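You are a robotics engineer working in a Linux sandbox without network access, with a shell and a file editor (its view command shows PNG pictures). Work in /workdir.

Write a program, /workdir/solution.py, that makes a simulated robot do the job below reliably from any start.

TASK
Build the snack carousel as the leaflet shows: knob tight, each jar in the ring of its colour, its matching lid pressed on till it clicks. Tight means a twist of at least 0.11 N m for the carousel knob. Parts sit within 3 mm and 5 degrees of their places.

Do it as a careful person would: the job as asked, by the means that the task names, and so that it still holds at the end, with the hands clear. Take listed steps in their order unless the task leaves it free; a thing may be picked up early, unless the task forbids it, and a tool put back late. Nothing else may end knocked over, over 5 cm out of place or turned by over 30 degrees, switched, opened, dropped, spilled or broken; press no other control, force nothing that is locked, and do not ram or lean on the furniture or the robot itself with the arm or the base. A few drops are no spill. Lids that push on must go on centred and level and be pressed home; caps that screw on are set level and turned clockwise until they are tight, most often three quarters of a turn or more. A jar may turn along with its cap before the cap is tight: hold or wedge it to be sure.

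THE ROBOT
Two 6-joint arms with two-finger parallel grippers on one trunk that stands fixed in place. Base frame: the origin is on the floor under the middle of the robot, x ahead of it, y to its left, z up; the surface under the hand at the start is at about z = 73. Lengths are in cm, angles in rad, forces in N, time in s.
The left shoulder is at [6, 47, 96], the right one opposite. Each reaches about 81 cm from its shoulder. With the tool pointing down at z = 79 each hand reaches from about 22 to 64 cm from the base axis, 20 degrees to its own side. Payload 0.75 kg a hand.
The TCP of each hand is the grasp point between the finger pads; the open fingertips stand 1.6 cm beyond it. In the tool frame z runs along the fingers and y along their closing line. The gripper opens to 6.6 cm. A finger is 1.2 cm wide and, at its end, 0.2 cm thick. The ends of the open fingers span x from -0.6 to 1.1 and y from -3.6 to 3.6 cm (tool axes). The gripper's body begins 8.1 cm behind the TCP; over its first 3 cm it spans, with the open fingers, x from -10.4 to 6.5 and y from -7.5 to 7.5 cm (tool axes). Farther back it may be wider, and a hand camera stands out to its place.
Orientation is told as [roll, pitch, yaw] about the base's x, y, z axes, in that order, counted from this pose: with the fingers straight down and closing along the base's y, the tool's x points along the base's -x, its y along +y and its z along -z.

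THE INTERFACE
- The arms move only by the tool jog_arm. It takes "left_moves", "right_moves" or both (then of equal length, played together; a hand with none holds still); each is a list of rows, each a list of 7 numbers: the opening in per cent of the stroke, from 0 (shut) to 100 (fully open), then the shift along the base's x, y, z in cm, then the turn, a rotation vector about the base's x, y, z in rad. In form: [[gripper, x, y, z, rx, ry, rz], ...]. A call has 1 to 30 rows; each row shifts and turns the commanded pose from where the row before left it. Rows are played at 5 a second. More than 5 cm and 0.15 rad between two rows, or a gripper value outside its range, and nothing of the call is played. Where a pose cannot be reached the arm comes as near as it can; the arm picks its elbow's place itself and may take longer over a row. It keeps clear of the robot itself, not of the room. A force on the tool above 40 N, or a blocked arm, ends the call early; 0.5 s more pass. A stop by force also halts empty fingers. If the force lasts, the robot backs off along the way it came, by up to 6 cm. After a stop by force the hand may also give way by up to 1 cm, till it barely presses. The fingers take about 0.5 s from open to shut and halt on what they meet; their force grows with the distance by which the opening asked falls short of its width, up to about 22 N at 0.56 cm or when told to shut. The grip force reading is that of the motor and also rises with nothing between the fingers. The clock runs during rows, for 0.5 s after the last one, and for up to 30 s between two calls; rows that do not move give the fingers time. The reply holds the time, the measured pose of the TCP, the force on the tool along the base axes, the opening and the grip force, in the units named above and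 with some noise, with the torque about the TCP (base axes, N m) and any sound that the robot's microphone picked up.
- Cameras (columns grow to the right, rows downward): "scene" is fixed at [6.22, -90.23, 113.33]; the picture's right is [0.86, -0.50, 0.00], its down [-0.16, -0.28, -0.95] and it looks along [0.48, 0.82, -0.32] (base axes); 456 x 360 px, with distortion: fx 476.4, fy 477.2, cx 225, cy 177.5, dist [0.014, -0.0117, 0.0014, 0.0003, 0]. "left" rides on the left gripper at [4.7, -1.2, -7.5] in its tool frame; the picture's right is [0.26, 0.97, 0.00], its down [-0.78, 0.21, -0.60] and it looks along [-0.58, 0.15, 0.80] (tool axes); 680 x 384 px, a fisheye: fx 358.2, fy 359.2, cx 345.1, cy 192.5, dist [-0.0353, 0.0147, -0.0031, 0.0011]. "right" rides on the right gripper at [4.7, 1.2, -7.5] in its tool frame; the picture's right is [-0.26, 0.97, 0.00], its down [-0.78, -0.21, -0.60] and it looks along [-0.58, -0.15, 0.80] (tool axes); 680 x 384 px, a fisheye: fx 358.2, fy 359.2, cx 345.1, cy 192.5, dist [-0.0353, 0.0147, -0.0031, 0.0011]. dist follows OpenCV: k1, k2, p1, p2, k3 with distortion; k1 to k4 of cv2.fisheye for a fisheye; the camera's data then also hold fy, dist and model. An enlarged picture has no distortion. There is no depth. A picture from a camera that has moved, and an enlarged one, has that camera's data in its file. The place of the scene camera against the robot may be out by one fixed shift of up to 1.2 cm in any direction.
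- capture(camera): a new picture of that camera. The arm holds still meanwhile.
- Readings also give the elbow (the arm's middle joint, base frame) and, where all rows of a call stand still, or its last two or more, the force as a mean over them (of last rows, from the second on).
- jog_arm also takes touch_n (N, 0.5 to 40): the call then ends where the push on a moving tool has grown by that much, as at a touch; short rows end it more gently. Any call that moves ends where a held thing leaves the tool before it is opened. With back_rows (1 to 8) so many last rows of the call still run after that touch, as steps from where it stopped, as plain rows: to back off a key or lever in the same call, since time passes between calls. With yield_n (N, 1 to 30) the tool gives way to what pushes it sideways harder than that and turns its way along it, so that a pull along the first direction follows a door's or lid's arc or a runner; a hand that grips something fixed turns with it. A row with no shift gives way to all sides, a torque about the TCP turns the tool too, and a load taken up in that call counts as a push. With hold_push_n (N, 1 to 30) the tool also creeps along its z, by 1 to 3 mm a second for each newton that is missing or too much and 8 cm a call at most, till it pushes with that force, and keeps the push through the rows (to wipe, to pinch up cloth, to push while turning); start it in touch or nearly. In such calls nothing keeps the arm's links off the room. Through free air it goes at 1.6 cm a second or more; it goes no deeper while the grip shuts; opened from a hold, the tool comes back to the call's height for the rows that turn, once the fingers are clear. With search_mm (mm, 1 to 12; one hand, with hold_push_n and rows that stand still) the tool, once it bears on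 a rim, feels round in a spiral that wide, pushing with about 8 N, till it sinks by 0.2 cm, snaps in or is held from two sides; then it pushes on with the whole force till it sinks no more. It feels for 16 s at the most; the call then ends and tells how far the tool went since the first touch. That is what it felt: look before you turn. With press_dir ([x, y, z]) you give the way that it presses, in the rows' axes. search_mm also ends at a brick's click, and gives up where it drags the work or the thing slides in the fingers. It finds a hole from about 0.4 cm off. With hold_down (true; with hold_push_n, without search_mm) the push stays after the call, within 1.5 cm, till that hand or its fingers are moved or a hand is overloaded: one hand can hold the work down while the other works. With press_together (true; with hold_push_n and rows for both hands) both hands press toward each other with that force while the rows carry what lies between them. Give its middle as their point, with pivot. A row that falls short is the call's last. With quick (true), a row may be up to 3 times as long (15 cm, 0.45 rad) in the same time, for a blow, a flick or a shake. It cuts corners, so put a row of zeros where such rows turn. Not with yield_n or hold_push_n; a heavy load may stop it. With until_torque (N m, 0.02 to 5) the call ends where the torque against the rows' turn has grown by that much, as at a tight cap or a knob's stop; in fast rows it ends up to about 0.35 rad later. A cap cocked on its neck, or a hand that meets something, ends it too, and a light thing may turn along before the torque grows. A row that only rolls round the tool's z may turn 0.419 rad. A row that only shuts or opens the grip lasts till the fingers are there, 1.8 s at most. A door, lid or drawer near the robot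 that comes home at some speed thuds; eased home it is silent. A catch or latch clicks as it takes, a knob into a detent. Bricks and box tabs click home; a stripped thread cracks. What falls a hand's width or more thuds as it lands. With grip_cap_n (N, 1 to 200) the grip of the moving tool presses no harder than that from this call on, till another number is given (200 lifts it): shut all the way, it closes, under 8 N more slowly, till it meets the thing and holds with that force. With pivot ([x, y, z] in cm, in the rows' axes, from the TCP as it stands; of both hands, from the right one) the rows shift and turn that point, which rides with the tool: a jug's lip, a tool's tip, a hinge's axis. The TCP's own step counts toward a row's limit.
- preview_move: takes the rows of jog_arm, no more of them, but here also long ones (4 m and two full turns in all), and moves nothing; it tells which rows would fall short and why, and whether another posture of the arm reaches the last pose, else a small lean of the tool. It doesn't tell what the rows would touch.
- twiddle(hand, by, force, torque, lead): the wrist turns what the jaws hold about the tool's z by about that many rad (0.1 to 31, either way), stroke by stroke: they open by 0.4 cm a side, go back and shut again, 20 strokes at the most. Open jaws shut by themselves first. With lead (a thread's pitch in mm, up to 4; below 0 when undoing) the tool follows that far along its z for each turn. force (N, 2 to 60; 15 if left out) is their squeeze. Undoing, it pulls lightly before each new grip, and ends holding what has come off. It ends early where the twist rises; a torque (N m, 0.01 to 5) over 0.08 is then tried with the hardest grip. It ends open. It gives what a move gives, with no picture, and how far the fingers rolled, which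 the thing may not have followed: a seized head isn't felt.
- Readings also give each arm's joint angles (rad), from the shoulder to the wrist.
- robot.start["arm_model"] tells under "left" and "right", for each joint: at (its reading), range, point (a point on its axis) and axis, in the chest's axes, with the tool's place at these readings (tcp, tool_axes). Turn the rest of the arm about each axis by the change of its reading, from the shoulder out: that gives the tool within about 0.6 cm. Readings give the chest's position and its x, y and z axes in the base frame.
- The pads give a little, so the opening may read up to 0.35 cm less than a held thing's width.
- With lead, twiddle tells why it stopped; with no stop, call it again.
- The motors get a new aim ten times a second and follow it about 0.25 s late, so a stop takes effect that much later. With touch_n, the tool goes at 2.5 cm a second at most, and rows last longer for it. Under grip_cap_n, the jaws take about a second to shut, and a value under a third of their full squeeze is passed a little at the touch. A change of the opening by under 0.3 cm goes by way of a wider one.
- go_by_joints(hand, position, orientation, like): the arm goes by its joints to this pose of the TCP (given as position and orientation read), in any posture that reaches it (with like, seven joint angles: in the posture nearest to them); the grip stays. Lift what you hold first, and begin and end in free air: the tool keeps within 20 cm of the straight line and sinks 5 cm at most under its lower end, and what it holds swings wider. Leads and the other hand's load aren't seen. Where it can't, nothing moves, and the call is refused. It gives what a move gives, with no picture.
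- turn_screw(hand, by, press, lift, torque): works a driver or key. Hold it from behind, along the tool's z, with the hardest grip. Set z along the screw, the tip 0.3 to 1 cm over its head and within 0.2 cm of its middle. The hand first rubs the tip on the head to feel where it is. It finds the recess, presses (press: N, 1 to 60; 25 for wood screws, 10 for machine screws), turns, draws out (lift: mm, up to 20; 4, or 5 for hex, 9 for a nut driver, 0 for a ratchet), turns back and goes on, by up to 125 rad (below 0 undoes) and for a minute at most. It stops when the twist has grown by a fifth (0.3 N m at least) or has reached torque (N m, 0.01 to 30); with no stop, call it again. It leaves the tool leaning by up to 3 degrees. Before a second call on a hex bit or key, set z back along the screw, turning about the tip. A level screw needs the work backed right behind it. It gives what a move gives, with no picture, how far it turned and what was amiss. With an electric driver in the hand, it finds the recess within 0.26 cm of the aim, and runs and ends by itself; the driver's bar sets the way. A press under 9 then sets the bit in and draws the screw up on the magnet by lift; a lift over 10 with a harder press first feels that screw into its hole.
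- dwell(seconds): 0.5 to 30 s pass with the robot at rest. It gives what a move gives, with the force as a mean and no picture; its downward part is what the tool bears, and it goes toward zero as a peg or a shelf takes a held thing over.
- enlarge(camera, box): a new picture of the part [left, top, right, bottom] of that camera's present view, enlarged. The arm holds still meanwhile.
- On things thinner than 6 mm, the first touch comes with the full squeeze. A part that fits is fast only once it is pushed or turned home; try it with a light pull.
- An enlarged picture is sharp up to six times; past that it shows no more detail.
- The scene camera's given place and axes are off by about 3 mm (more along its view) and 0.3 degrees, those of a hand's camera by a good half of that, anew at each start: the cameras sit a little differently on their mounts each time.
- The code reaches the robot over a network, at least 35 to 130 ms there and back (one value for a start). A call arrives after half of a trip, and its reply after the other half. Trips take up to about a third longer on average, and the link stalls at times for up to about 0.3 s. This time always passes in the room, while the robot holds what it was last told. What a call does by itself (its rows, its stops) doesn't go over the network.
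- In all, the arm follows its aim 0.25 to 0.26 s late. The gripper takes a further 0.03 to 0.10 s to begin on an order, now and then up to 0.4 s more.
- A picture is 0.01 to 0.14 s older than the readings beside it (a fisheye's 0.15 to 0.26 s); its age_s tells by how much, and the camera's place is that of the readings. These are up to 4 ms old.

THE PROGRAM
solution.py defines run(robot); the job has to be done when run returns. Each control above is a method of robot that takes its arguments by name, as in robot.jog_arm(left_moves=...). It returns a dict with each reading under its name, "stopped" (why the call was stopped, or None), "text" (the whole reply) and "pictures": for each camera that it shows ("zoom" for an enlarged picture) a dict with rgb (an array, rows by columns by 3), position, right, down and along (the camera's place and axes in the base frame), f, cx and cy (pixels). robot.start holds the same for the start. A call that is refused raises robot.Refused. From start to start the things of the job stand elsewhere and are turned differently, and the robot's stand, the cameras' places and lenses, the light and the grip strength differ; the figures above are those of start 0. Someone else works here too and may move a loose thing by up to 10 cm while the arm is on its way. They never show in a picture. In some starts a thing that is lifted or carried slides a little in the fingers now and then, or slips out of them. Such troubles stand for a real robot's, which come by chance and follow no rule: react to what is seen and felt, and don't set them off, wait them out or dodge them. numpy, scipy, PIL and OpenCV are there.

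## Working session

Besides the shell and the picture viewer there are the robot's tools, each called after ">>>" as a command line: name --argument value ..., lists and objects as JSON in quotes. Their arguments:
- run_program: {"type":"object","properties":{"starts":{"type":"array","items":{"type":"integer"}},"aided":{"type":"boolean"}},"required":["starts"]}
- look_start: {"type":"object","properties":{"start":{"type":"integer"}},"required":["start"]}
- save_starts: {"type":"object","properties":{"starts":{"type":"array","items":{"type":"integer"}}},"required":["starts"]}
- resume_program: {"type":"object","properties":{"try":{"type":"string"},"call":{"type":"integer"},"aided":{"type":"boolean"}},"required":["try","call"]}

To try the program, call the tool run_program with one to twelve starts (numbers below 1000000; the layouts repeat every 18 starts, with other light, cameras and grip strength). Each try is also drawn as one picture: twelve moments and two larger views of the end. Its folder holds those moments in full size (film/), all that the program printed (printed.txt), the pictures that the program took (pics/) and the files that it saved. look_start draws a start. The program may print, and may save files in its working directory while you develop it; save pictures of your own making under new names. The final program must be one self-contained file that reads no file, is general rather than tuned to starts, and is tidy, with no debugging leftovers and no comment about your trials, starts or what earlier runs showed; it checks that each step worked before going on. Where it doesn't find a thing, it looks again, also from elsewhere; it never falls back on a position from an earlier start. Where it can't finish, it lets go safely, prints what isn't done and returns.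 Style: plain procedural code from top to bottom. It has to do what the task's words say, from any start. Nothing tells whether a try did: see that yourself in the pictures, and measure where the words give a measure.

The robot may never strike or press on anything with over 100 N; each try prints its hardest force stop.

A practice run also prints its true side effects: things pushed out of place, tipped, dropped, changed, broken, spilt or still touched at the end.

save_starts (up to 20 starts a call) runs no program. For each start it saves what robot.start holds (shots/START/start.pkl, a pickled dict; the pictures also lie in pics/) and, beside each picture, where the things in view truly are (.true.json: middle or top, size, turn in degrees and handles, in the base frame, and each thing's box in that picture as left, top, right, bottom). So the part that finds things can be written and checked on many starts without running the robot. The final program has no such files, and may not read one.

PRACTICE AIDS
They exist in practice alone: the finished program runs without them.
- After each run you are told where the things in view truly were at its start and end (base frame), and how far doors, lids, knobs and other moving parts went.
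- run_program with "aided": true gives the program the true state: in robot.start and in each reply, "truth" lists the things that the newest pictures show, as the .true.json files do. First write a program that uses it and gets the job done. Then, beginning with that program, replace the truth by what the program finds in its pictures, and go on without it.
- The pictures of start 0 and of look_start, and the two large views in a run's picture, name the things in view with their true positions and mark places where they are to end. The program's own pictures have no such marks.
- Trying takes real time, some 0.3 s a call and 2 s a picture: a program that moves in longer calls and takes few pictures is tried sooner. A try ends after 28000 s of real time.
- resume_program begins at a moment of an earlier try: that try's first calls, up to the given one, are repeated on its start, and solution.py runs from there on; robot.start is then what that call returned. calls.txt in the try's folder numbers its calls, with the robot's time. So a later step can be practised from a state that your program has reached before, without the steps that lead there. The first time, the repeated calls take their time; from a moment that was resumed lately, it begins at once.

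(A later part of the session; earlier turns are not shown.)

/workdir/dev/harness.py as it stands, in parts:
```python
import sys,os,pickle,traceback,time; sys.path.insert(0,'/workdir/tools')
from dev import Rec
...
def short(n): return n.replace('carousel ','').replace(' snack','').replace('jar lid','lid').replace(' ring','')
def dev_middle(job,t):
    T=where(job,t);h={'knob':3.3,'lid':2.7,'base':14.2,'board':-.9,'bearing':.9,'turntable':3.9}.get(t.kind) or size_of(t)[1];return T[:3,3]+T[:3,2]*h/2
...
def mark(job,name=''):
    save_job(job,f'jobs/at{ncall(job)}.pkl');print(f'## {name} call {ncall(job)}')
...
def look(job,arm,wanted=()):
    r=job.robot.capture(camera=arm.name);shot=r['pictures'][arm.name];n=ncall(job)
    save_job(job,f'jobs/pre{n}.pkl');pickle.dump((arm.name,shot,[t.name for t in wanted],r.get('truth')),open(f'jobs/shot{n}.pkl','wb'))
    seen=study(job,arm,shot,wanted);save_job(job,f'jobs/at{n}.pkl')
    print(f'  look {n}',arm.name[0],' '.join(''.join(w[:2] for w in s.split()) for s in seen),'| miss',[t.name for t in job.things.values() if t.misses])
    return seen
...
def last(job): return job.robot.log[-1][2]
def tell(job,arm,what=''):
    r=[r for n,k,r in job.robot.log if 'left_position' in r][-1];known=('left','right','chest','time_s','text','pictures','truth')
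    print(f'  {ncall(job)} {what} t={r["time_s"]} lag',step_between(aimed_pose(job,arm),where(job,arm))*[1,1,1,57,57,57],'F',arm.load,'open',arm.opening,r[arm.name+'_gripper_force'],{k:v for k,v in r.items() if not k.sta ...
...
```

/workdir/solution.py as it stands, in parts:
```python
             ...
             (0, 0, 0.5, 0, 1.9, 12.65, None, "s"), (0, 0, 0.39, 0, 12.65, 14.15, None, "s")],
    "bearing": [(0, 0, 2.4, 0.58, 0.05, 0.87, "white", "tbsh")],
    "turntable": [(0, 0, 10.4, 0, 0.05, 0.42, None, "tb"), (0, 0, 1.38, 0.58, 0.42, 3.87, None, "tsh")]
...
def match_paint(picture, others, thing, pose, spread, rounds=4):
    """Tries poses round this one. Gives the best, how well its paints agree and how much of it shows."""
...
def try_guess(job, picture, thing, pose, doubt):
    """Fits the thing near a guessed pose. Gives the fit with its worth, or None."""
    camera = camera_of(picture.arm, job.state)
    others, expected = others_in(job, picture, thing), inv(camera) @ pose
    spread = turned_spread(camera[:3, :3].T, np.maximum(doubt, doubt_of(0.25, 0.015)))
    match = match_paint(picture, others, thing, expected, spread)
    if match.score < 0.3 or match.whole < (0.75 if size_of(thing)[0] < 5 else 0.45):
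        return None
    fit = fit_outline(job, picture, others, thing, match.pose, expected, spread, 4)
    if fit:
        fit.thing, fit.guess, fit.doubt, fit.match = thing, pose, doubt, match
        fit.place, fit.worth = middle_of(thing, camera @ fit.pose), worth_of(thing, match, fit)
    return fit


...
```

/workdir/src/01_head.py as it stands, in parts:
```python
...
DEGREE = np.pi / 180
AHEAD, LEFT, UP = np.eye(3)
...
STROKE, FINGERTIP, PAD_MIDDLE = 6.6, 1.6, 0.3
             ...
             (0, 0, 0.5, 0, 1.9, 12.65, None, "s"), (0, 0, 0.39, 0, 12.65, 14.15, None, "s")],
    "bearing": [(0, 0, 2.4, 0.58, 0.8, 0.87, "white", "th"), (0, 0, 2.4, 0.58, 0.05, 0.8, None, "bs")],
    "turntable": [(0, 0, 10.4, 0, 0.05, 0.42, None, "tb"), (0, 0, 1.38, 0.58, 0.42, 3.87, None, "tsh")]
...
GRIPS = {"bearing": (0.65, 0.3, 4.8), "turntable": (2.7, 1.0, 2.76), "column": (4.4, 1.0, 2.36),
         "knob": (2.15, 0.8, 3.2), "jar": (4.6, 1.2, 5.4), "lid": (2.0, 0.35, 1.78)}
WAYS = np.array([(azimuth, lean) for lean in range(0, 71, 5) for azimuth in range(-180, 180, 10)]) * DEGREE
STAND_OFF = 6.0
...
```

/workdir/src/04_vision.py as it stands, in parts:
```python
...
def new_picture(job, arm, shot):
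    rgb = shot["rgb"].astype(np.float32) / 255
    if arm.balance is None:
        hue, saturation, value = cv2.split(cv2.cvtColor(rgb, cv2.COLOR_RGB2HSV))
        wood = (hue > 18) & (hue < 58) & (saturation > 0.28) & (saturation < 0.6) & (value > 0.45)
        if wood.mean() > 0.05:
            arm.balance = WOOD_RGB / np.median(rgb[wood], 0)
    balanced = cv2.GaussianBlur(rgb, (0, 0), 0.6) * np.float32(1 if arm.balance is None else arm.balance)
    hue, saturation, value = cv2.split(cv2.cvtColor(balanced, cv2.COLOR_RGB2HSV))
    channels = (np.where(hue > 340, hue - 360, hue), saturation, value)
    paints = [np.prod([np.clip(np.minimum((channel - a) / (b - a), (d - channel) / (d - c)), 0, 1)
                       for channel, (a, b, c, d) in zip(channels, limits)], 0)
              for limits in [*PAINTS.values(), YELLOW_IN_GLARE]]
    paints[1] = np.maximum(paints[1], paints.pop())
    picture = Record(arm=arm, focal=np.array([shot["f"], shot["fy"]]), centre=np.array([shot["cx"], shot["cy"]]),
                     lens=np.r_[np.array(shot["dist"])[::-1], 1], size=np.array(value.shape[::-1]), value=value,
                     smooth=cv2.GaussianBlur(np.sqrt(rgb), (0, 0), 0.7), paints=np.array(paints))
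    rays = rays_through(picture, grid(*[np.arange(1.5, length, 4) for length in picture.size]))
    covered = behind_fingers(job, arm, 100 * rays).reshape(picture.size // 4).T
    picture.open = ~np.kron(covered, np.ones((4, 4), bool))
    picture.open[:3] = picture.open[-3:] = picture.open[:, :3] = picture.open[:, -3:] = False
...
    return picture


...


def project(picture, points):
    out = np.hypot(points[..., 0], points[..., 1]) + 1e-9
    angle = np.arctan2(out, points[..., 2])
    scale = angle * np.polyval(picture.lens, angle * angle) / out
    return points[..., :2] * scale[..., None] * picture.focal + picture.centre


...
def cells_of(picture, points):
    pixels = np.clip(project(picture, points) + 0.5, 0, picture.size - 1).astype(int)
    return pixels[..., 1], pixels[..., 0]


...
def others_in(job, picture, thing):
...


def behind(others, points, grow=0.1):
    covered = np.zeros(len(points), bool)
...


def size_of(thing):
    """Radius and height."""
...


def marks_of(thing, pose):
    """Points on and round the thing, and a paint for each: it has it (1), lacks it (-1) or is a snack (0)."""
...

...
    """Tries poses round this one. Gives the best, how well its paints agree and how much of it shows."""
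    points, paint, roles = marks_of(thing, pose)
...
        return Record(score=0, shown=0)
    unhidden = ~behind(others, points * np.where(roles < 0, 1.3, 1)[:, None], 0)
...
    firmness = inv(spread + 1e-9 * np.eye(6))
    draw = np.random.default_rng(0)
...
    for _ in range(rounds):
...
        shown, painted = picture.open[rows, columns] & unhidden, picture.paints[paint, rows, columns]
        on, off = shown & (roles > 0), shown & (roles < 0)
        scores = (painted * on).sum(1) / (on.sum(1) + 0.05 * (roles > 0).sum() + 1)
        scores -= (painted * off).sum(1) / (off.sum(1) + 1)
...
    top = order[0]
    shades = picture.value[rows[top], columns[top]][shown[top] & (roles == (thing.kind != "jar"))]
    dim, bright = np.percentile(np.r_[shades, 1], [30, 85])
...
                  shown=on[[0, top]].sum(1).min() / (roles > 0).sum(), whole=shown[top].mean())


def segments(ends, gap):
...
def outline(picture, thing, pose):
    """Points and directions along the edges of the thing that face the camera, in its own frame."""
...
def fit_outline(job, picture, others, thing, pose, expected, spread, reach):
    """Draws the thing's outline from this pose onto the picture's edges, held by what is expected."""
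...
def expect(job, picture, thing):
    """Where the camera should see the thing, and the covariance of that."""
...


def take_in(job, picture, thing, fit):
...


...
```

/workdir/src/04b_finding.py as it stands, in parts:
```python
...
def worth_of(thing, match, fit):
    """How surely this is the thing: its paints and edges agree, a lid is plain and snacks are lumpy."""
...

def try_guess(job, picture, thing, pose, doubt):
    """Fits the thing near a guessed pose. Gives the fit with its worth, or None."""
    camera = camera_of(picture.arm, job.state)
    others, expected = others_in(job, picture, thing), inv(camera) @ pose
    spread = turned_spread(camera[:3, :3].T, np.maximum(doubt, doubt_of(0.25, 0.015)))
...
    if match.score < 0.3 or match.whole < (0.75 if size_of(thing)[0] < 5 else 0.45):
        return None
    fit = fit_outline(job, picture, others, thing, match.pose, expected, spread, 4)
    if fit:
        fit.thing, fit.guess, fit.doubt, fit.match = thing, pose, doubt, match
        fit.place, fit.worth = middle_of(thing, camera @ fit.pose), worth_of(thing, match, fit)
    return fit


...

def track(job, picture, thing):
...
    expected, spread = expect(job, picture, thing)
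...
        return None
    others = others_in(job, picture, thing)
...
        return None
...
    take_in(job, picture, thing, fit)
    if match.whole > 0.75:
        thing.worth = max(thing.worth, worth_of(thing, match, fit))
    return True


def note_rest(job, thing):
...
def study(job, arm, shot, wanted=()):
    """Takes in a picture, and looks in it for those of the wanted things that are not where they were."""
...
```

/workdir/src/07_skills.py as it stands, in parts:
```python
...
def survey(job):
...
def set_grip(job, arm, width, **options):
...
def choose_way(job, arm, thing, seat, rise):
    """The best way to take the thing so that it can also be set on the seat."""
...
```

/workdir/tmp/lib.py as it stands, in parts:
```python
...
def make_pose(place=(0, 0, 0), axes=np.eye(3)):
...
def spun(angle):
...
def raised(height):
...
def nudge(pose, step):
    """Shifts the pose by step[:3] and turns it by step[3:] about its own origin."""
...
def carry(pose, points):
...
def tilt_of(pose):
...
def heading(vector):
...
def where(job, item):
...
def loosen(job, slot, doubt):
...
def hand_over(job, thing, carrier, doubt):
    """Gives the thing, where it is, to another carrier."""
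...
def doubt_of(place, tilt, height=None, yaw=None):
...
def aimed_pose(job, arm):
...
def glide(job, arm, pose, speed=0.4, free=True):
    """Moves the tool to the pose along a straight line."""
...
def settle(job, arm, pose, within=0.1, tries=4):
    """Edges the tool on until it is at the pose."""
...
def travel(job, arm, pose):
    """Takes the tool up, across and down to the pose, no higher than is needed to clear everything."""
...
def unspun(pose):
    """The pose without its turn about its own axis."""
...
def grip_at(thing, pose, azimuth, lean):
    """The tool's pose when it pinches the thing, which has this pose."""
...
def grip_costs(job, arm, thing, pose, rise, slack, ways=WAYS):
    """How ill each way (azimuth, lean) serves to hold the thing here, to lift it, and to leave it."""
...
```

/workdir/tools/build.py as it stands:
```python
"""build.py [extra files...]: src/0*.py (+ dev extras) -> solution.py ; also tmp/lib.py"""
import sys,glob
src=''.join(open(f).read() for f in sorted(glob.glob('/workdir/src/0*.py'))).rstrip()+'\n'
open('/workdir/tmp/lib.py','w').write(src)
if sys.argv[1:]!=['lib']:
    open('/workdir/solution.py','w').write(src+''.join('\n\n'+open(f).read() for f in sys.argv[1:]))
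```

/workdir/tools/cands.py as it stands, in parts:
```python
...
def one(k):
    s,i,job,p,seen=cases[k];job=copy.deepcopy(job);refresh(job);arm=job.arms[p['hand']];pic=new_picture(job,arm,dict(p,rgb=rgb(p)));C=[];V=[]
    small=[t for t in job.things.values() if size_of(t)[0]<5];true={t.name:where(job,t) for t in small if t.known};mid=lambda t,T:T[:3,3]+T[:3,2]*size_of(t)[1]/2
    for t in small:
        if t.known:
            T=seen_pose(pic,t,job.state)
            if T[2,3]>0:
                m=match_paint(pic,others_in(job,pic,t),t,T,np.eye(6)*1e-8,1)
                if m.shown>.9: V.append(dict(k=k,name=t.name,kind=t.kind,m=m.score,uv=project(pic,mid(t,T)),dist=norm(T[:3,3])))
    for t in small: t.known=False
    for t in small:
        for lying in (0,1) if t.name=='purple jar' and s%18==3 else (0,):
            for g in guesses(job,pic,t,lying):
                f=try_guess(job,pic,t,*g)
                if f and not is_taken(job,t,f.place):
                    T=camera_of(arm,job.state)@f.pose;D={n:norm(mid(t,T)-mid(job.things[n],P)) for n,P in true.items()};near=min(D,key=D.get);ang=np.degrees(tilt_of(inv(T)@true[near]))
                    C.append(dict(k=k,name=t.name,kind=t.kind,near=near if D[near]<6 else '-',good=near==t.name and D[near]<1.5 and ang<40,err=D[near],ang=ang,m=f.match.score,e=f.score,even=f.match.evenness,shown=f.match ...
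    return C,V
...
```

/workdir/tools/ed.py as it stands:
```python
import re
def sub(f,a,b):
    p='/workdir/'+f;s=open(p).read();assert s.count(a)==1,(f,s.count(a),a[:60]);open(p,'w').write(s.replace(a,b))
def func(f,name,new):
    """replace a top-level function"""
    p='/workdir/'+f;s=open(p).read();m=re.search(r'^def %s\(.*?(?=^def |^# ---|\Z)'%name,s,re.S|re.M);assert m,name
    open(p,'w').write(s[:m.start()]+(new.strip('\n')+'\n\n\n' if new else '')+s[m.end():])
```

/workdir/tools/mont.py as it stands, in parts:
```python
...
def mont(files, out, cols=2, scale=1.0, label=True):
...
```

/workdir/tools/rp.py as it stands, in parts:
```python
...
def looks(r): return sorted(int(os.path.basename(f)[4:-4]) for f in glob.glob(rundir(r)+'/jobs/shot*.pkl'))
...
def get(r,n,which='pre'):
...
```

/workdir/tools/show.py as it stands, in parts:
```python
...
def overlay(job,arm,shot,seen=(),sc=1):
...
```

View /workdir/tmp/a.png

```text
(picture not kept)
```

```bash
cd /workdir && python3 - <<'E'
import sys; sys.path.insert(0,'/workdir/tools')
from ed import *
f='src/04_vision.py'
sub(f,'''    picture.open[:3] = picture.open[-3:] = picture.open[:, :3] = picture.open[:, -3:] = False
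    return picture
''','''    picture.open[:3] = picture.open[-3:] = picture.open[:, :3] = picture.open[:, -3:] = False
    picture.edge_gaps = edge_gaps(picture.smooth)
    return picture


def edge_gaps(image):
    """For each of eight directions, how far each pixel is from an edge that runs that way."""
    rates = np.array([cv2.Sobel(image, cv2.CV_32F, *order) for order in ((1, 0), (0, 1))])
    across, down = np.take_along_axis(rates, np.square(rates).sum(0).argmax(-1)[None, ..., None], -1)[..., 0]
    edges = cv2.Canny(np.int16(1000 * across), np.int16(1000 * down), 70, 140, L2gradient=True) > 0
    runs = np.arctan2(across, -down) * 8 / np.pi
    return np.array([cv2.distanceTransform(np.uint8(~edges | (np.abs((runs - way + 4) % 8 - 4) > 0.9)), cv2.DIST_L2, 3)
                     for way in range(8)])
''')
func(f,'match_paint','''
def match_shape(picture, others, thing, pose, spread, rounds=6):
    """Tries poses round this one. Gives the best, how well its paints agree and how much of it shows."""
    points, paint, roles = marks_of(thing, pose)
    rim, along = outline(picture, thing, pose)
    if not (roles > 0).any() or not len(rim):
        return Record(score=0, shown=0)
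    unhidden = ~behind(others, points * np.where(roles < 0, 1.3, 1)[:, None], 0)
    rim_unhidden = ~behind(others, carry(pose, rim), 0)
    runs = heading(project(picture, carry(pose, rim + 0.01 * along)) - project(picture, carry(pose, rim)))
    ways = np.round(runs * 8 / np.pi).astype(int) % 8
    firmness = inv(spread + 1e-9 * np.eye(6))
    draw = np.random.default_rng(0)
    best = np.zeros((1, 6))
    for _ in range(rounds):
        scatter = draw.multivariate_normal(np.zeros(6), spread, 160, check_valid="ignore")
        steps = np.vstack([np.zeros(6), best, np.resize(best, scatter.shape) + scatter])
        poses = nudge(pose, steps)
        rows, columns = cells_of(picture, carry(poses, rim))
        blur = max(1.5, 0.35 * np.hypot(rows.std(0), columns.std(0)).mean())
        on = picture.open[rows, columns] & rim_unhidden
        nearness = (on / (1 + (picture.edge_gaps[ways, rows, columns] / blur) ** 2)).sum(1) / (on.sum(1) + 8)
        rows, columns = cells_of(picture, carry(poses @ inv(pose), points))
        shown, painted = picture.open[rows, columns] & unhidden, picture.paints[paint, rows, columns]
        on, off = shown & (roles > 0), shown & (roles < 0)
        scores = (painted * on).sum(1) / (on.sum(1) + 0.05 * (roles > 0).sum() + 1)
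        scores -= (painted * off).sum(1) / (off.sum(1) + 1)
        order = np.argsort(0.004 * (steps @ firmness * steps).sum(1) - scores - nearness)
        best, spread = steps[order[:4]], 0.45 * np.cov(steps[order[:16]].T) + 0.08 * spread
    top = order[0]
    shades = picture.value[rows[top], columns[top]][shown[top] & (roles == (thing.kind != "jar"))]
    dim, bright = np.percentile(np.r_[shades, 1], [30, 85])
    return Record(pose=poses[top], score=scores[top], evenness=dim / bright,
                  shown=on[[0, top]].sum(1).min() / (roles > 0).sum(), whole=shown[top].mean())
''')
f='src/04b_finding.py'
sub(f,'match = match_paint(picture, others, thing, expected, spread)','match = match_shape(picture, others, thing, expected, spread)')
func(f,'track','''
def track(job, picture, thing):
    """Finds a known thing near where it should be. Tells whether it did; None if it is not well in view."""
    expected, spread = expect(job, picture, thing)
    is_board, doubt = thing.kind == "board", np.sqrt(np.trace(spread[:3, :3]))
    if not is_board and doubt > 2 or size_of(thing)[0] < 5 and expected[2, 3] < 0.2 * norm(expected[:3, 3]):
        return None
    others = others_in(job, picture, thing)
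    match = match_shape(picture, others, thing, expected, 2 * spread + np.diag(doubt_of(0.1, 0.003) ** 2),
                        9 if doubt > 2 else 6)
    if match.shown < (0.05 if is_board and doubt < 0.7 else 0.25):
        return None
    fit = fit_outline(job, picture, others, thing, match.pose, expected, spread, 12 if doubt > 2 else 4)
    if match.score < 0.2 or not fit or fit.score < 0.3 or fit.surprise > 30:
        return False if match.shown > 0.7 and match.whole > 0.7 else None
    take_in(job, picture, thing, fit)
    if match.whole > 0.75:
        thing.worth = max(thing.worth, worth_of(thing, match, fit))
    return True
''')
sub('src/01_head.py','''[(0, 0, 2.4, 0.58, 0.05, 0.87, "white", "tbsh")]''','''[(0, 0, 2.4, 0.58, 0.8, 0.87, "white", "th"), (0, 0, 2.4, 0.58, 0.05, 0.8, None, "bs")]''')
E
python3 tools/build.py lib; cd tools; export OMP_NUM_THREADS=1; python3 - <<'E'
from rp import *
ims=[]
for n in (21,23,25,27,29,31):
    job,arm,shot,w,tr=get('013',n);t=job.things['bearing'];t0=time.time()
    if n>21: loosen(job,t.slot,doubt_of(.5,0,0) if n<29 else doubt_of(.4,.03))
    seen=study(job,arm,shot,[]);print(n,seen,'%.1f'%(time.time()-t0),where(job,t)[:3,3]-where(job,job.things['board'])[:3,3]+[43.5,0,73.9],tilt_of(where(job,t))/DEGREE)
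    ims+=[overlay(job,arm,shot,seen)]
pic=new_picture(job,arm,shot);ims[0]=np.uint8(pic.edge_gaps.min(0)<.5)[:,:,None].repeat(3,2)*255
mont(ims,'../tmp/a.png',2,1)
E
```

```text
21 ['board', 'bearing', 'column', 'knob'] 0.7 [28.9  -2.59 73.89] 0.014197031353832615
23 ['board', 'base', 'red lid', 'green lid', 'blue lid', 'purple lid', 'bearing'] 0.7 [28.78 -2.55 73.92] 0.02106456191262464
25 ['board', 'base', 'red lid', 'green lid', 'blue lid', 'purple lid', 'bearing'] 0.7 [28.78 -2.53 73.93] 0.024290908766169555
27 ['board', 'red lid', 'green lid', 'blue lid', 'purple lid', 'bearing'] 0.7 [28.81 -2.53 73.92] 0.020028401454391564
29 ['board', 'red lid', 'green lid', 'blue lid', 'purple lid', 'bearing'] 0.7 [29.27 -2.54 74.03] 0.34110839474265114
31 ['board', 'base', 'red lid', 'green lid', 'blue lid', 'purple lid', 'bearing'] 0.7 [29.16 -2.55 76.9 ] 0.5600173335449598
```

View /workdir/tmp/a.png

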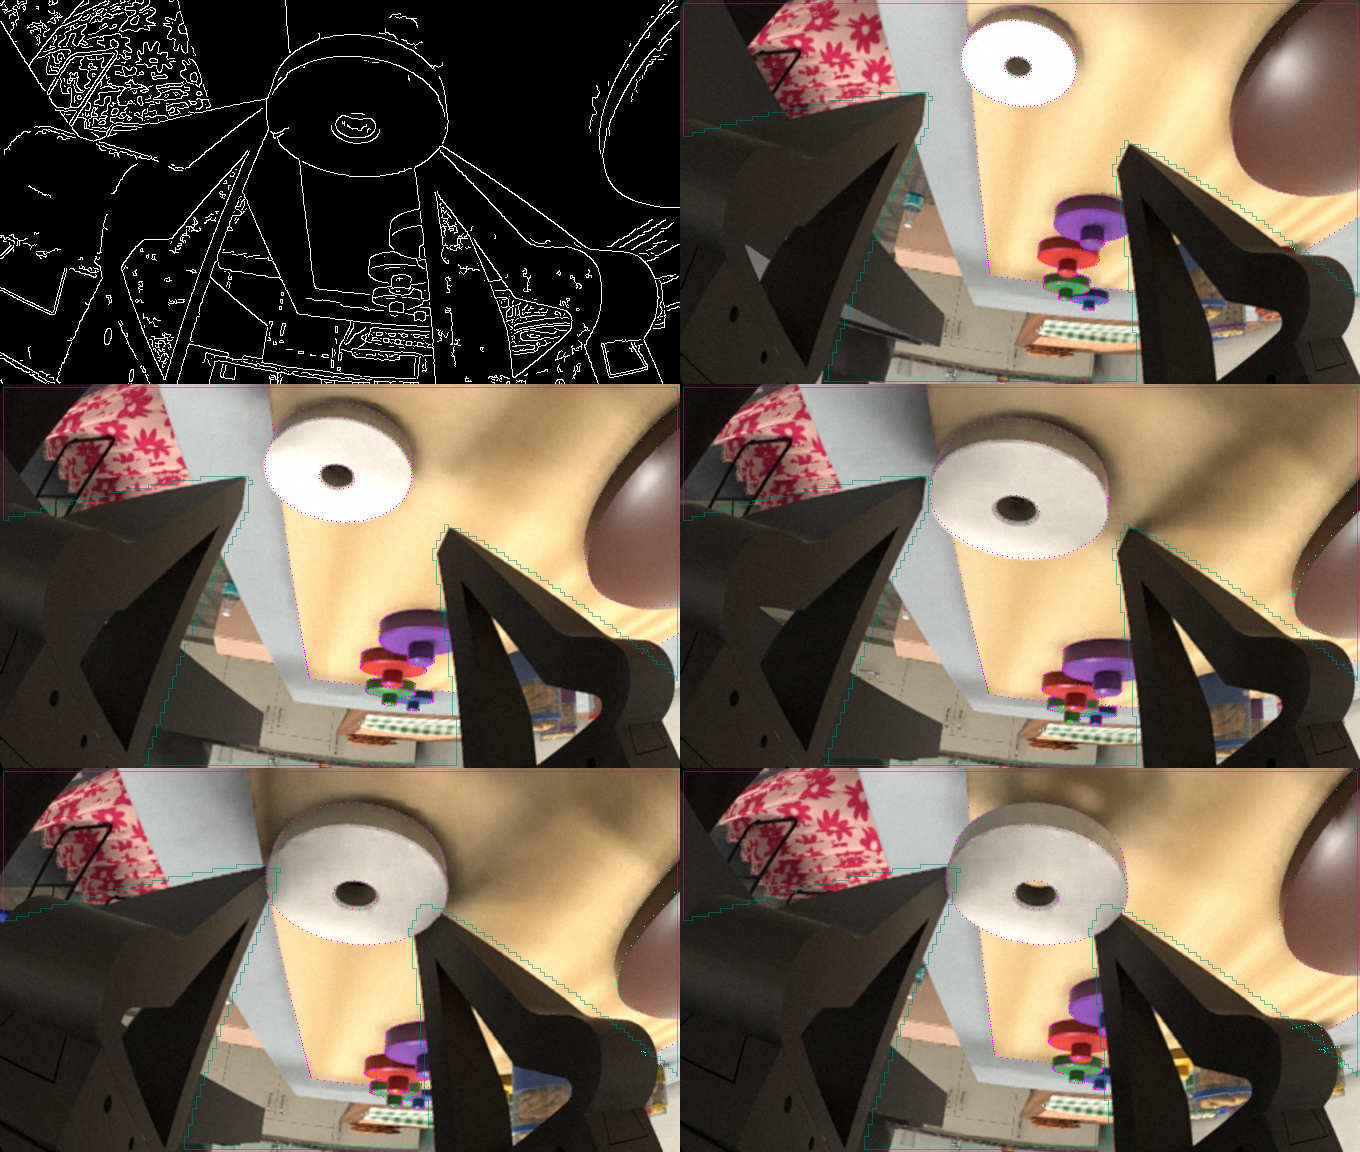

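```bash
cd /workdir && python3 - <<'E'
import sys; sys.path.insert(0,'/workdir/tools')
from ed import *
f='src/07_skills.py'
func(f,'pick','''
def pick(job, arm, thing, way):
    width = GRIPS[thing.kind][2]
    arm.grip = min(100 * (width + 1.4) / STROKE, 100)
    travel(job, arm, grip_at(thing, where(job, thing), *way) @ raised(-STAND_OFF))
    loosen(job, thing.slot, doubt_of(0.4, 0, 0))
    look(job, arm, [thing])
    glide(job, arm, grip_at(thing, where(job, thing), *way) @ raised(-2.5))
    look(job, arm, [thing])
    glide(job, arm, grip_at(thing, where(job, thing), *way), 0.25)
    settle(job, arm, grip_at(thing, where(job, thing), *way))
    set_grip(job, arm, 0)
    hand_over(job, thing, arm, doubt_of(0.15, 0.03))
    arm.held, arm.lean = thing, way[1]
    glide(job, arm, raised(3) @ aimed_pose(job, arm))
    look(job, arm)


def holding_at(job, arm, pose, azimuth):
    """The tool's pose, from this azimuth, that gives the held thing this place and axis."""
    tool = inv(where(job, arm.held)) @ where(job, arm)
    return unspun(pose) @ spun(azimuth + np.pi / 2 - heading(tool[:3, 1])) @ tool


def let_go(job, arm, carrier, slack=0.8):
    thing = arm.held
    hand_over(job, thing, carrier, doubt_of(0.1, 0.02))
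    arm.held = None
    set_grip(job, arm, GRIPS[thing.kind][2] + slack)
''')
E
cat > dev/e2.py <<'E'
def tru(job,*names):
    tr={short(t['name']):t for t in last(job).get('truth',[])};print('    truth',[(n,tr[n]['centre'],tr[n]['yaw'],tr[n]['tilt']) for n in names if n in tr])
def main(job):
    L,R=job.arms.values();T=job.things;base=T['base']
    survey(job);mark(job,'survey')
    for n,h in (('bearing',1.9),('turntable',2.8),('column',6.7),('knob',12.65)):
        t=T[n];at=lambda z:make_pose(where(job,base)[:3,3]+z*UP)
        way=choose_way(job,L,t,at(h),15.5-h);print(n,way/DEGREE)
        if n=='knob': way[1]=35*DEGREE
        pick(job,L,t,way);tell(job,L,'picked');tru(job,n);mark(job,'picked')
        ways=WAYS[np.isclose(WAYS[:,1],way[1])];az=ways[grip_costs(job,L,t,at(h),15.5-h,.8,ways).argmin(),0]
        travel(job,L,holding_at(job,L,at(17),az));loosen(job,t.slot,doubt_of(.05,.02));look(job,L);tru(job,n,'base');print(dev_middle(job,t)-where(job,base)[:3,3])
        glide(job,L,holding_at(job,L,at(14.9),az));look(job,L);settle(job,L,holding_at(job,L,at(14.7),az));tell(job,L,'over');tru(job,n,'base');mark(job,'over')
        if n=='knob': break
        for z in (13.4,11.8,h+3,h+.05):
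            glide(job,L,holding_at(job,L,at(z),az),.15 if z>11 else .25,False);tell(job,L,f'z{z}');tru(job,n,'base')
        let_go(job,L,base);glide(job,L,aimed_pose(job,L)@raised(-STAND_OFF));look(job,L);tru(job,n,'base');mark(job,'done')
E
python3 tools/build.py dev/harness.py dev/e2.py
```

```text
(no output)
```

>>> run_program --starts '[0]' --aided true

```text
start 0: the program ran to its end; ended at 189 s after 98 calls; force stops 0; side effects: carousel knob is still touched; picture: runs/014_start0/film.png
truly, at the start (base frame, cm): carousel base middle [47.0, 0.0, 81.0], turned -90.0 degrees; bearing ring middle [28.8, -2.6, 74.3], turned 178.0 degrees; carousel turntable middle [48.0, 24.5, 75.8], turned -65.0 degrees; carousel column middle [29.5, 22.6, 76.9], turned 38.0 degrees; red snack jar middle [56.7, -21.2, 77.4], turned -23.0 degrees; yellow snack jar middle [72.6, -31.0, 76.5], turned 151.0 degrees; green snack jar middle [58.0, -44.8, 76.5], turned -94.0 degrees; blue snack jar middle [46.5, -21.4, 77.4], turned 105.0 degrees; purple snack jar middle [58.4, -33.7, 77.4], turned -86.0 degrees; carousel knob middle [30.8, 34.0, 75.5], turned 76.0 degrees; red jar lid middle [34.5, -24.2, 75.2], turned 13.0 degrees; yellow jar lid middle [46.6, -29.8, 75.2], turned 112.0 degrees; green jar lid middle [36.2, -35.2, 75.2], turned -108.0 degrees; blue jar lid middle [41.3, -44.6, 74.3], turned 83.0 degrees; purple jar lid middle [35.0, -16.4, 75.2], turned 177.0 degrees; carousel board middle [43.5, 0.0, 73.4], turned -90.0 degrees
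truly, at the end (base frame, cm): carousel base middle [47.1, -0.1, 81.0], turned -90.0 degrees; carousel turntable middle [47.1, -0.1, 78.7], turned -135.0 degrees; carousel column middle [47.1, -0.1, 83.6], turned -22.0 degrees; red snack jar middle [56.7, -21.2, 77.4], turned -23.0 degrees; yellow snack jar middle [72.6, -31.0, 76.5], turned 151.0 degrees; green snack jar middle [58.0, -44.8, 76.5], turned -94.0 degrees; blue snack jar middle [46.5, -21.4, 77.4], turned 105.0 degrees; purple snack jar middle [58.4, -33.7, 77.4], turned -87.0 degrees; carousel knob middle [47.2, -0.2, 89.9], turned -25.0 degrees; red jar lid middle [34.5, -24.2, 75.2], turned 13.0 degrees; yellow jar lid middle [46.6, -29.8, 75.2], turned 112.0 degrees; green jar lid middle [36.2, -35.2, 75.2], turned -108.0 degrees; blue jar lid middle [41.3, -44.6, 74.3], turned 83.0 degrees; purple jar lid middle [35.0, -16.4, 75.2], turned 177.0 degrees; carousel board middle [43.5, 0.0, 73.4], turned -90.0 degrees; carousel leaflet middle [75.0, 6.3, 86.3], turned -85.0 degrees
2 l bo co kn | miss ['bearing']
  72 picked t=138.8 lag [-0.02  0.03  0.01  0.01  0.03  0.11] F [ 0.5   0.8  -5.4  -0.1   0.05  0.08] open 2.31 21.9 {}
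    truth [('column', [29.5, 22.8, 79.8], 38.0, 0)]
## picked call 72
  look 74 l bo reli yeli grli blli blja co | miss ['bearing']
    truth [('column', [47.0, -0.1, 93.7], -23.0, 1), ('base', [47.1, -0.1, 81.0], -90.0, 0)]
[-0.04 -0.01 19.88]
  look 76 l bo tu reli yeli grli blli yeja blja co | miss ['bearing']
  76 over t=147.2 lag [ 0.   -0.02  0.05 -0.01 -0.05  0.08] F [ 0.9  -1.7   1.8   0.07  0.09  0.01] open 2.28 22.0 {}
    truth [('column', [47.1, -0.1, 91.5], -23.0, 1), ('base', [47.1, -0.1, 81.0], -90.0, 0)]
## over call 76
  77 z13.4 t=150.0 lag [ 0.09  0.15  0.    0.33 -0.08  0.16] F [ 1.7  -0.8   2.8   0.08  0.08 -0.08] open 2.28 21.6 {}
    truth [('column', [47.2, 0.0, 90.1], -23.0, 1), ('base', [47.1, -0.1, 81.0], -90.0, 0)]
  78 z11.8 t=152.0 lag [-0.01 -0.02  0.05  0.38 -0.04 -0.03] F [ 0.1  -0.4   3.2   0.1   0.09 -0.04] open 2.24 21.9 {}
    truth [('column', [47.1, -0.1, 88.6], -22.0, 0), ('base', [47.1, -0.1, 81.0], -90.0, 0)]
  79 z9.7 t=153.8 lag [ 0.01 -0.05  0.11  0.24 -0.15 -0.04] F [ 1.3  -1.4   2.3   0.12  0.08 -0.03] open 2.24 22.3 {}
    truth [('column', [47.1, -0.1, 86.5], -22.0, 0), ('base', [47.1, -0.1, 81.0], -90.0, 0)]
  80 z6.75 t=155.9 lag [-0.04 -0.    0.11  0.37 -0.04 -0.07] F [-0.4   0.8   4.9   0.12  0.11  0.01] open 2.24 22.5 {}
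    truth [('column', [47.1, -0.1, 83.6], -22.0, 0), ('base', [47.1, -0.1, 81.0], -90.0, 0)]
  look 83 l bo tu reli grli puli yeja blja co | miss ['bearing']
    truth [('column', [47.1, -0.1, 83.6], -22.0, 1), ('base', [47.1, -0.1, 81.0], -90.0, 0)]
## done call 83
knob [60. 20.]
  look 85 l bo kn | miss ['bearing']
  look 87 l bo kn | miss ['bearing']
  look 93 l bo kn | miss ['bearing']
  93 picked t=176.0 lag [-0.04  0.03  0.    0.08  0.06  0.05] F [ 3.   -4.1  -4.6  -0.08 -0.03 -0.02] open 3.23 21.8 {}
    truth [('knob', [30.8, 34.0, 78.6], 76.0, 0)]
## picked call 93
  look 95 l bo blli reja grja blja puja kn | miss ['bearing']
    truth [('knob', [47.6, 0.0, 92.3], -24.0, 1), ('base', [47.1, -0.1, 81.0], -90.0, 0)]
[ 0.34  0.29 18.66]
  look 97 l bo yeli grli blli reja grja blja puja co kn | miss ['bearing']
  98 over t=188.6 lag [ 0.   -0.01  0.03 -0.02 -0.03 -0.02] F [ 6.   -6.   -1.1  -0.09 -0.05  0.  ] open 3.23 22.5 {}
    truth [('knob', [47.2, -0.2, 89.9], -25.0, 0), ('base', [47.1, -0.1, 81.0], -90.0, 0)]
## over call 98
```

```bash
cd /workdir && sed -n 11,75p runs/014_start0/printed.txt | cut -c1-170; cd tools; python3 -c "
from rp import *
print(looks('014'))"
```

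```text
## survey call 21
bearing [-100.   25.]
  look 23 l bo ba reli grli blli puli be | miss []
  look 25 l bo ba reli grli blli puli be | miss []
  look 31 l bo ba reli grli blli puli be | miss []
  31 picked t=65.4 lag [-0.03 -0.03 -0.02 -0.   -0.03  0.05] F [ 2.4  -3.6  -4.9  -0.07 -0.04  0.01] open 4.65 21.6 {}
    truth [('bearing', [28.7, -2.3, 77.2], 178.0, 1)]
## picked call 31
  look 33 l bo reli grli blli yeja blja be | miss []
    truth [('bearing', [47.0, -0.1, 91.5], -127.0, 1), ('base', [47.0, 0.0, 81.0], -90.0, 0)]
[ 0.06 -0.07 17.65]
  look 35 l bo reli grli blli yeja blja be | miss []
  36 over t=75.4 lag [ 0.02  0.01  0.04 -0.03 -0.04  0.01] F [ 5.8  -6.9  -2.   -0.08  0.02  0.05] open 4.59 20.5 {}
    truth [('bearing', [47.0, -0.1, 89.0], -127.0, 1), ('base', [47.0, 0.0, 81.0], -90.0, 0)]
## over call 36
  37 z13.4 t=77.3 lag [-0.01  0.04 -0.11  0.02 -0.06  0.3 ] F [ 1.8  -2.1   3.    0.08  0.03 -0.04] open 4.59 20.8 {}
    truth [('bearing', [47.0, 0.0, 87.6], -127.0, 1), ('base', [47.0, 0.0, 81.0], -90.0, 0)]
  38 z11.8 t=79.3 lag [ 0.12 -0.06  0.74 -0.31 -0.46  0.32] F [-0.5   0.3  11.1   0.31  0.17 -0.09] open 4.59 20.6 {}
    truth [('bearing', [47.1, -0.1, 87.0], -126.0, 5), ('base', [47.0, 0.0, 81.0], -90.0, 0)]
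  39 z4.9 t=82.3 lag [ 0.04 -0.04  0.27 -0.29 -0.39  0.07] F [-1.7  -0.3   5.8   0.08  0.1   0.06] open 4.55 19.9 {}
    truth [('bearing', [47.0, 0.0, 79.6], -125.0, 8), ('base', [47.0, 0.0, 81.0], -90.0, 0)]
  40 z1.95 t=84.4 lag [ 0.05 -0.1   1.09 -0.47 -0.45  0.01] F [-9.6  10.7  14.9   0.34  0.3   0.04] open 4.55 19.8 {}
    truth [('bearing', [47.0, 0.0, 77.5], -125.0, 8), ('base', [47.0, 0.0, 81.0], -90.0, 0)]
  look 43 l bo ba reli puli reja yeja | miss ['bearing']
    truth [('bearing', [47.1, 0.0, 76.2], -124.0, 4), ('base', [47.1, -0.1, 81.0], -90.0, 0)]
## done call 43
turntable [20. 25.]
  look 45 l bo tu | miss ['bearing']
  look 47 l bo tu | miss ['bearing']
  look 51 l tu | miss ['bearing']
  51 picked t=100.5 lag [ 0.02  0.08 -0.    0.03  0.01  0.05] F [ 1.7  -4.1  -7.1  -0.05 -0.05  0.  ] open 2.74 22.4 {}
    truth [('turntable', [48.0, 24.5, 78.6], -65.0, 0)]
## picked call 51
  look 53 l tu grli blli | miss ['bearing']
    truth [('turntable', [46.7, -0.2, 92.1], -135.0, 1), ('base', [47.1, -0.1, 81.0], -90.0, 0)]
[-0.3  -0.17 18.28]
  look 55 l tu grli blli | miss ['bearing']
  57 over t=113.6 lag [ 0.01  0.    0.   -0.   -0.    0.01] F [  9.9  -10.6   -3.9    0.05   0.02   0.04] open 2.74 22.0 {}
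    truth [('turntable', [47.0, -0.1, 90.2], -135.0, 0), ('base', [47.1, -0.1, 81.0], -90.0, 0)]
## over call 57
  58 z13.4 t=115.4 lag [ 0.03 -0.04  0.21  0.03 -0.15 -0.3 ] F [ 1.1  -1.5   0.6   0.08  0.06 -0.01] open 2.74 22.1 {}
    truth [('turntable', [47.0, -0.1, 89.4], -135.0, 0), ('base', [47.1, -0.1, 81.0], -90.0, 0)]
  59 z11.8 t=117.4 lag [ 0.    0.    0.36 -0.21 -0.3  -0.17] F [ 2.   -1.3   1.1   0.06  0.02  0.  ] open 2.74 22.0 {}
    truth [('turntable', [47.0, 0.0, 87.9], -135.0, 0), ('base', [47.1, -0.1, 81.0], -90.0, 0)]
  60 z5.8 t=120.2 lag [-0.05 -0.04  0.18 -0.11  0.   -0.28] F [ 1.3  -0.8   1.8   0.08  0.06  0.04] open 2.74 22.3 {}
    truth [('turntable', [47.0, -0.1, 81.8], -135.0, 0), ('base', [47.1, -0.1, 81.0], -90.0, 0)]
  61 z2.8499999999999996 t=122.3 lag [-0.11 -0.03  0.31 -0.32 -0.11 -0.44] F [ 0.7  -1.6   0.1   0.08  0.09  0.03] open 2.74 22.0 {}
    truth [('turntable', [47.0, -0.1, 78.9], -135.0, 0), ('base', [47.1, -0.1, 81.0], -90.0, 0)]
  look 64 l bo tu reli grli puli yeja | miss ['bearing']
    truth [('turntable', [47.1, -0.1, 78.7], -135.0, 2), ('base', [47.1, -0.1, 81.0], -90.0, 0)]
## done call 64
column [20. 20.]
  look 66 l bo tu co kn | miss ['bearing']
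  look 68 l bo co kn | miss ['bearing']
  look 72 l bo co kn | miss ['bearing']
  72 picked t=138.8 lag [-0.02  0.03  0.01  0.01  0.03  0.11] F [ 0.5   0.8  -5.4  -0.1   0.05  0.08] open 2.31 21.9 {}
    truth [('column', [29.5, 22.8, 79.8], 38.0, 0)]
## picked call 72
  look 74 l bo reli yeli grli blli blja co | miss ['bearing']
    truth [('column', [47.0, -0.1, 93.7], -23.0, 1), ('base', [47.1, -0.1, 81.0], -90.0, 0)]
[-0.04 -0.01 19.88]
  look 76 l bo tu reli yeli grli blli yeja blja co | miss ['bearing']
  76 over t=147.2 lag [ 0.   -0.02  0.05 -0.01 -0.05  0.08] F [ 0.9  -1.7   1.8   0.07  0.09  0.01] open 2.28 22.0 {}
    truth [('column', [47.1, -0.1, 91.5], -23.0, 1), ('base', [47.1, -0.1, 81.0], -90.0, 0)]
## over call 76
[3, 5, 7, 9, 11, 13, 15, 17, 19, 21, 23, 25, 31, 33, 35, 43, 45, 47, 51, 53, 55, 64, 66, 68, 72, 74, 76, 83, 85, 87, 93, 95, 97]
```

```bash
cd /workdir/tools && python3 ov.py 014 33 35 43 47 51 64 68 74 76 87 95 97 -c 3 -s 0.92
```

```text
(no output)
```

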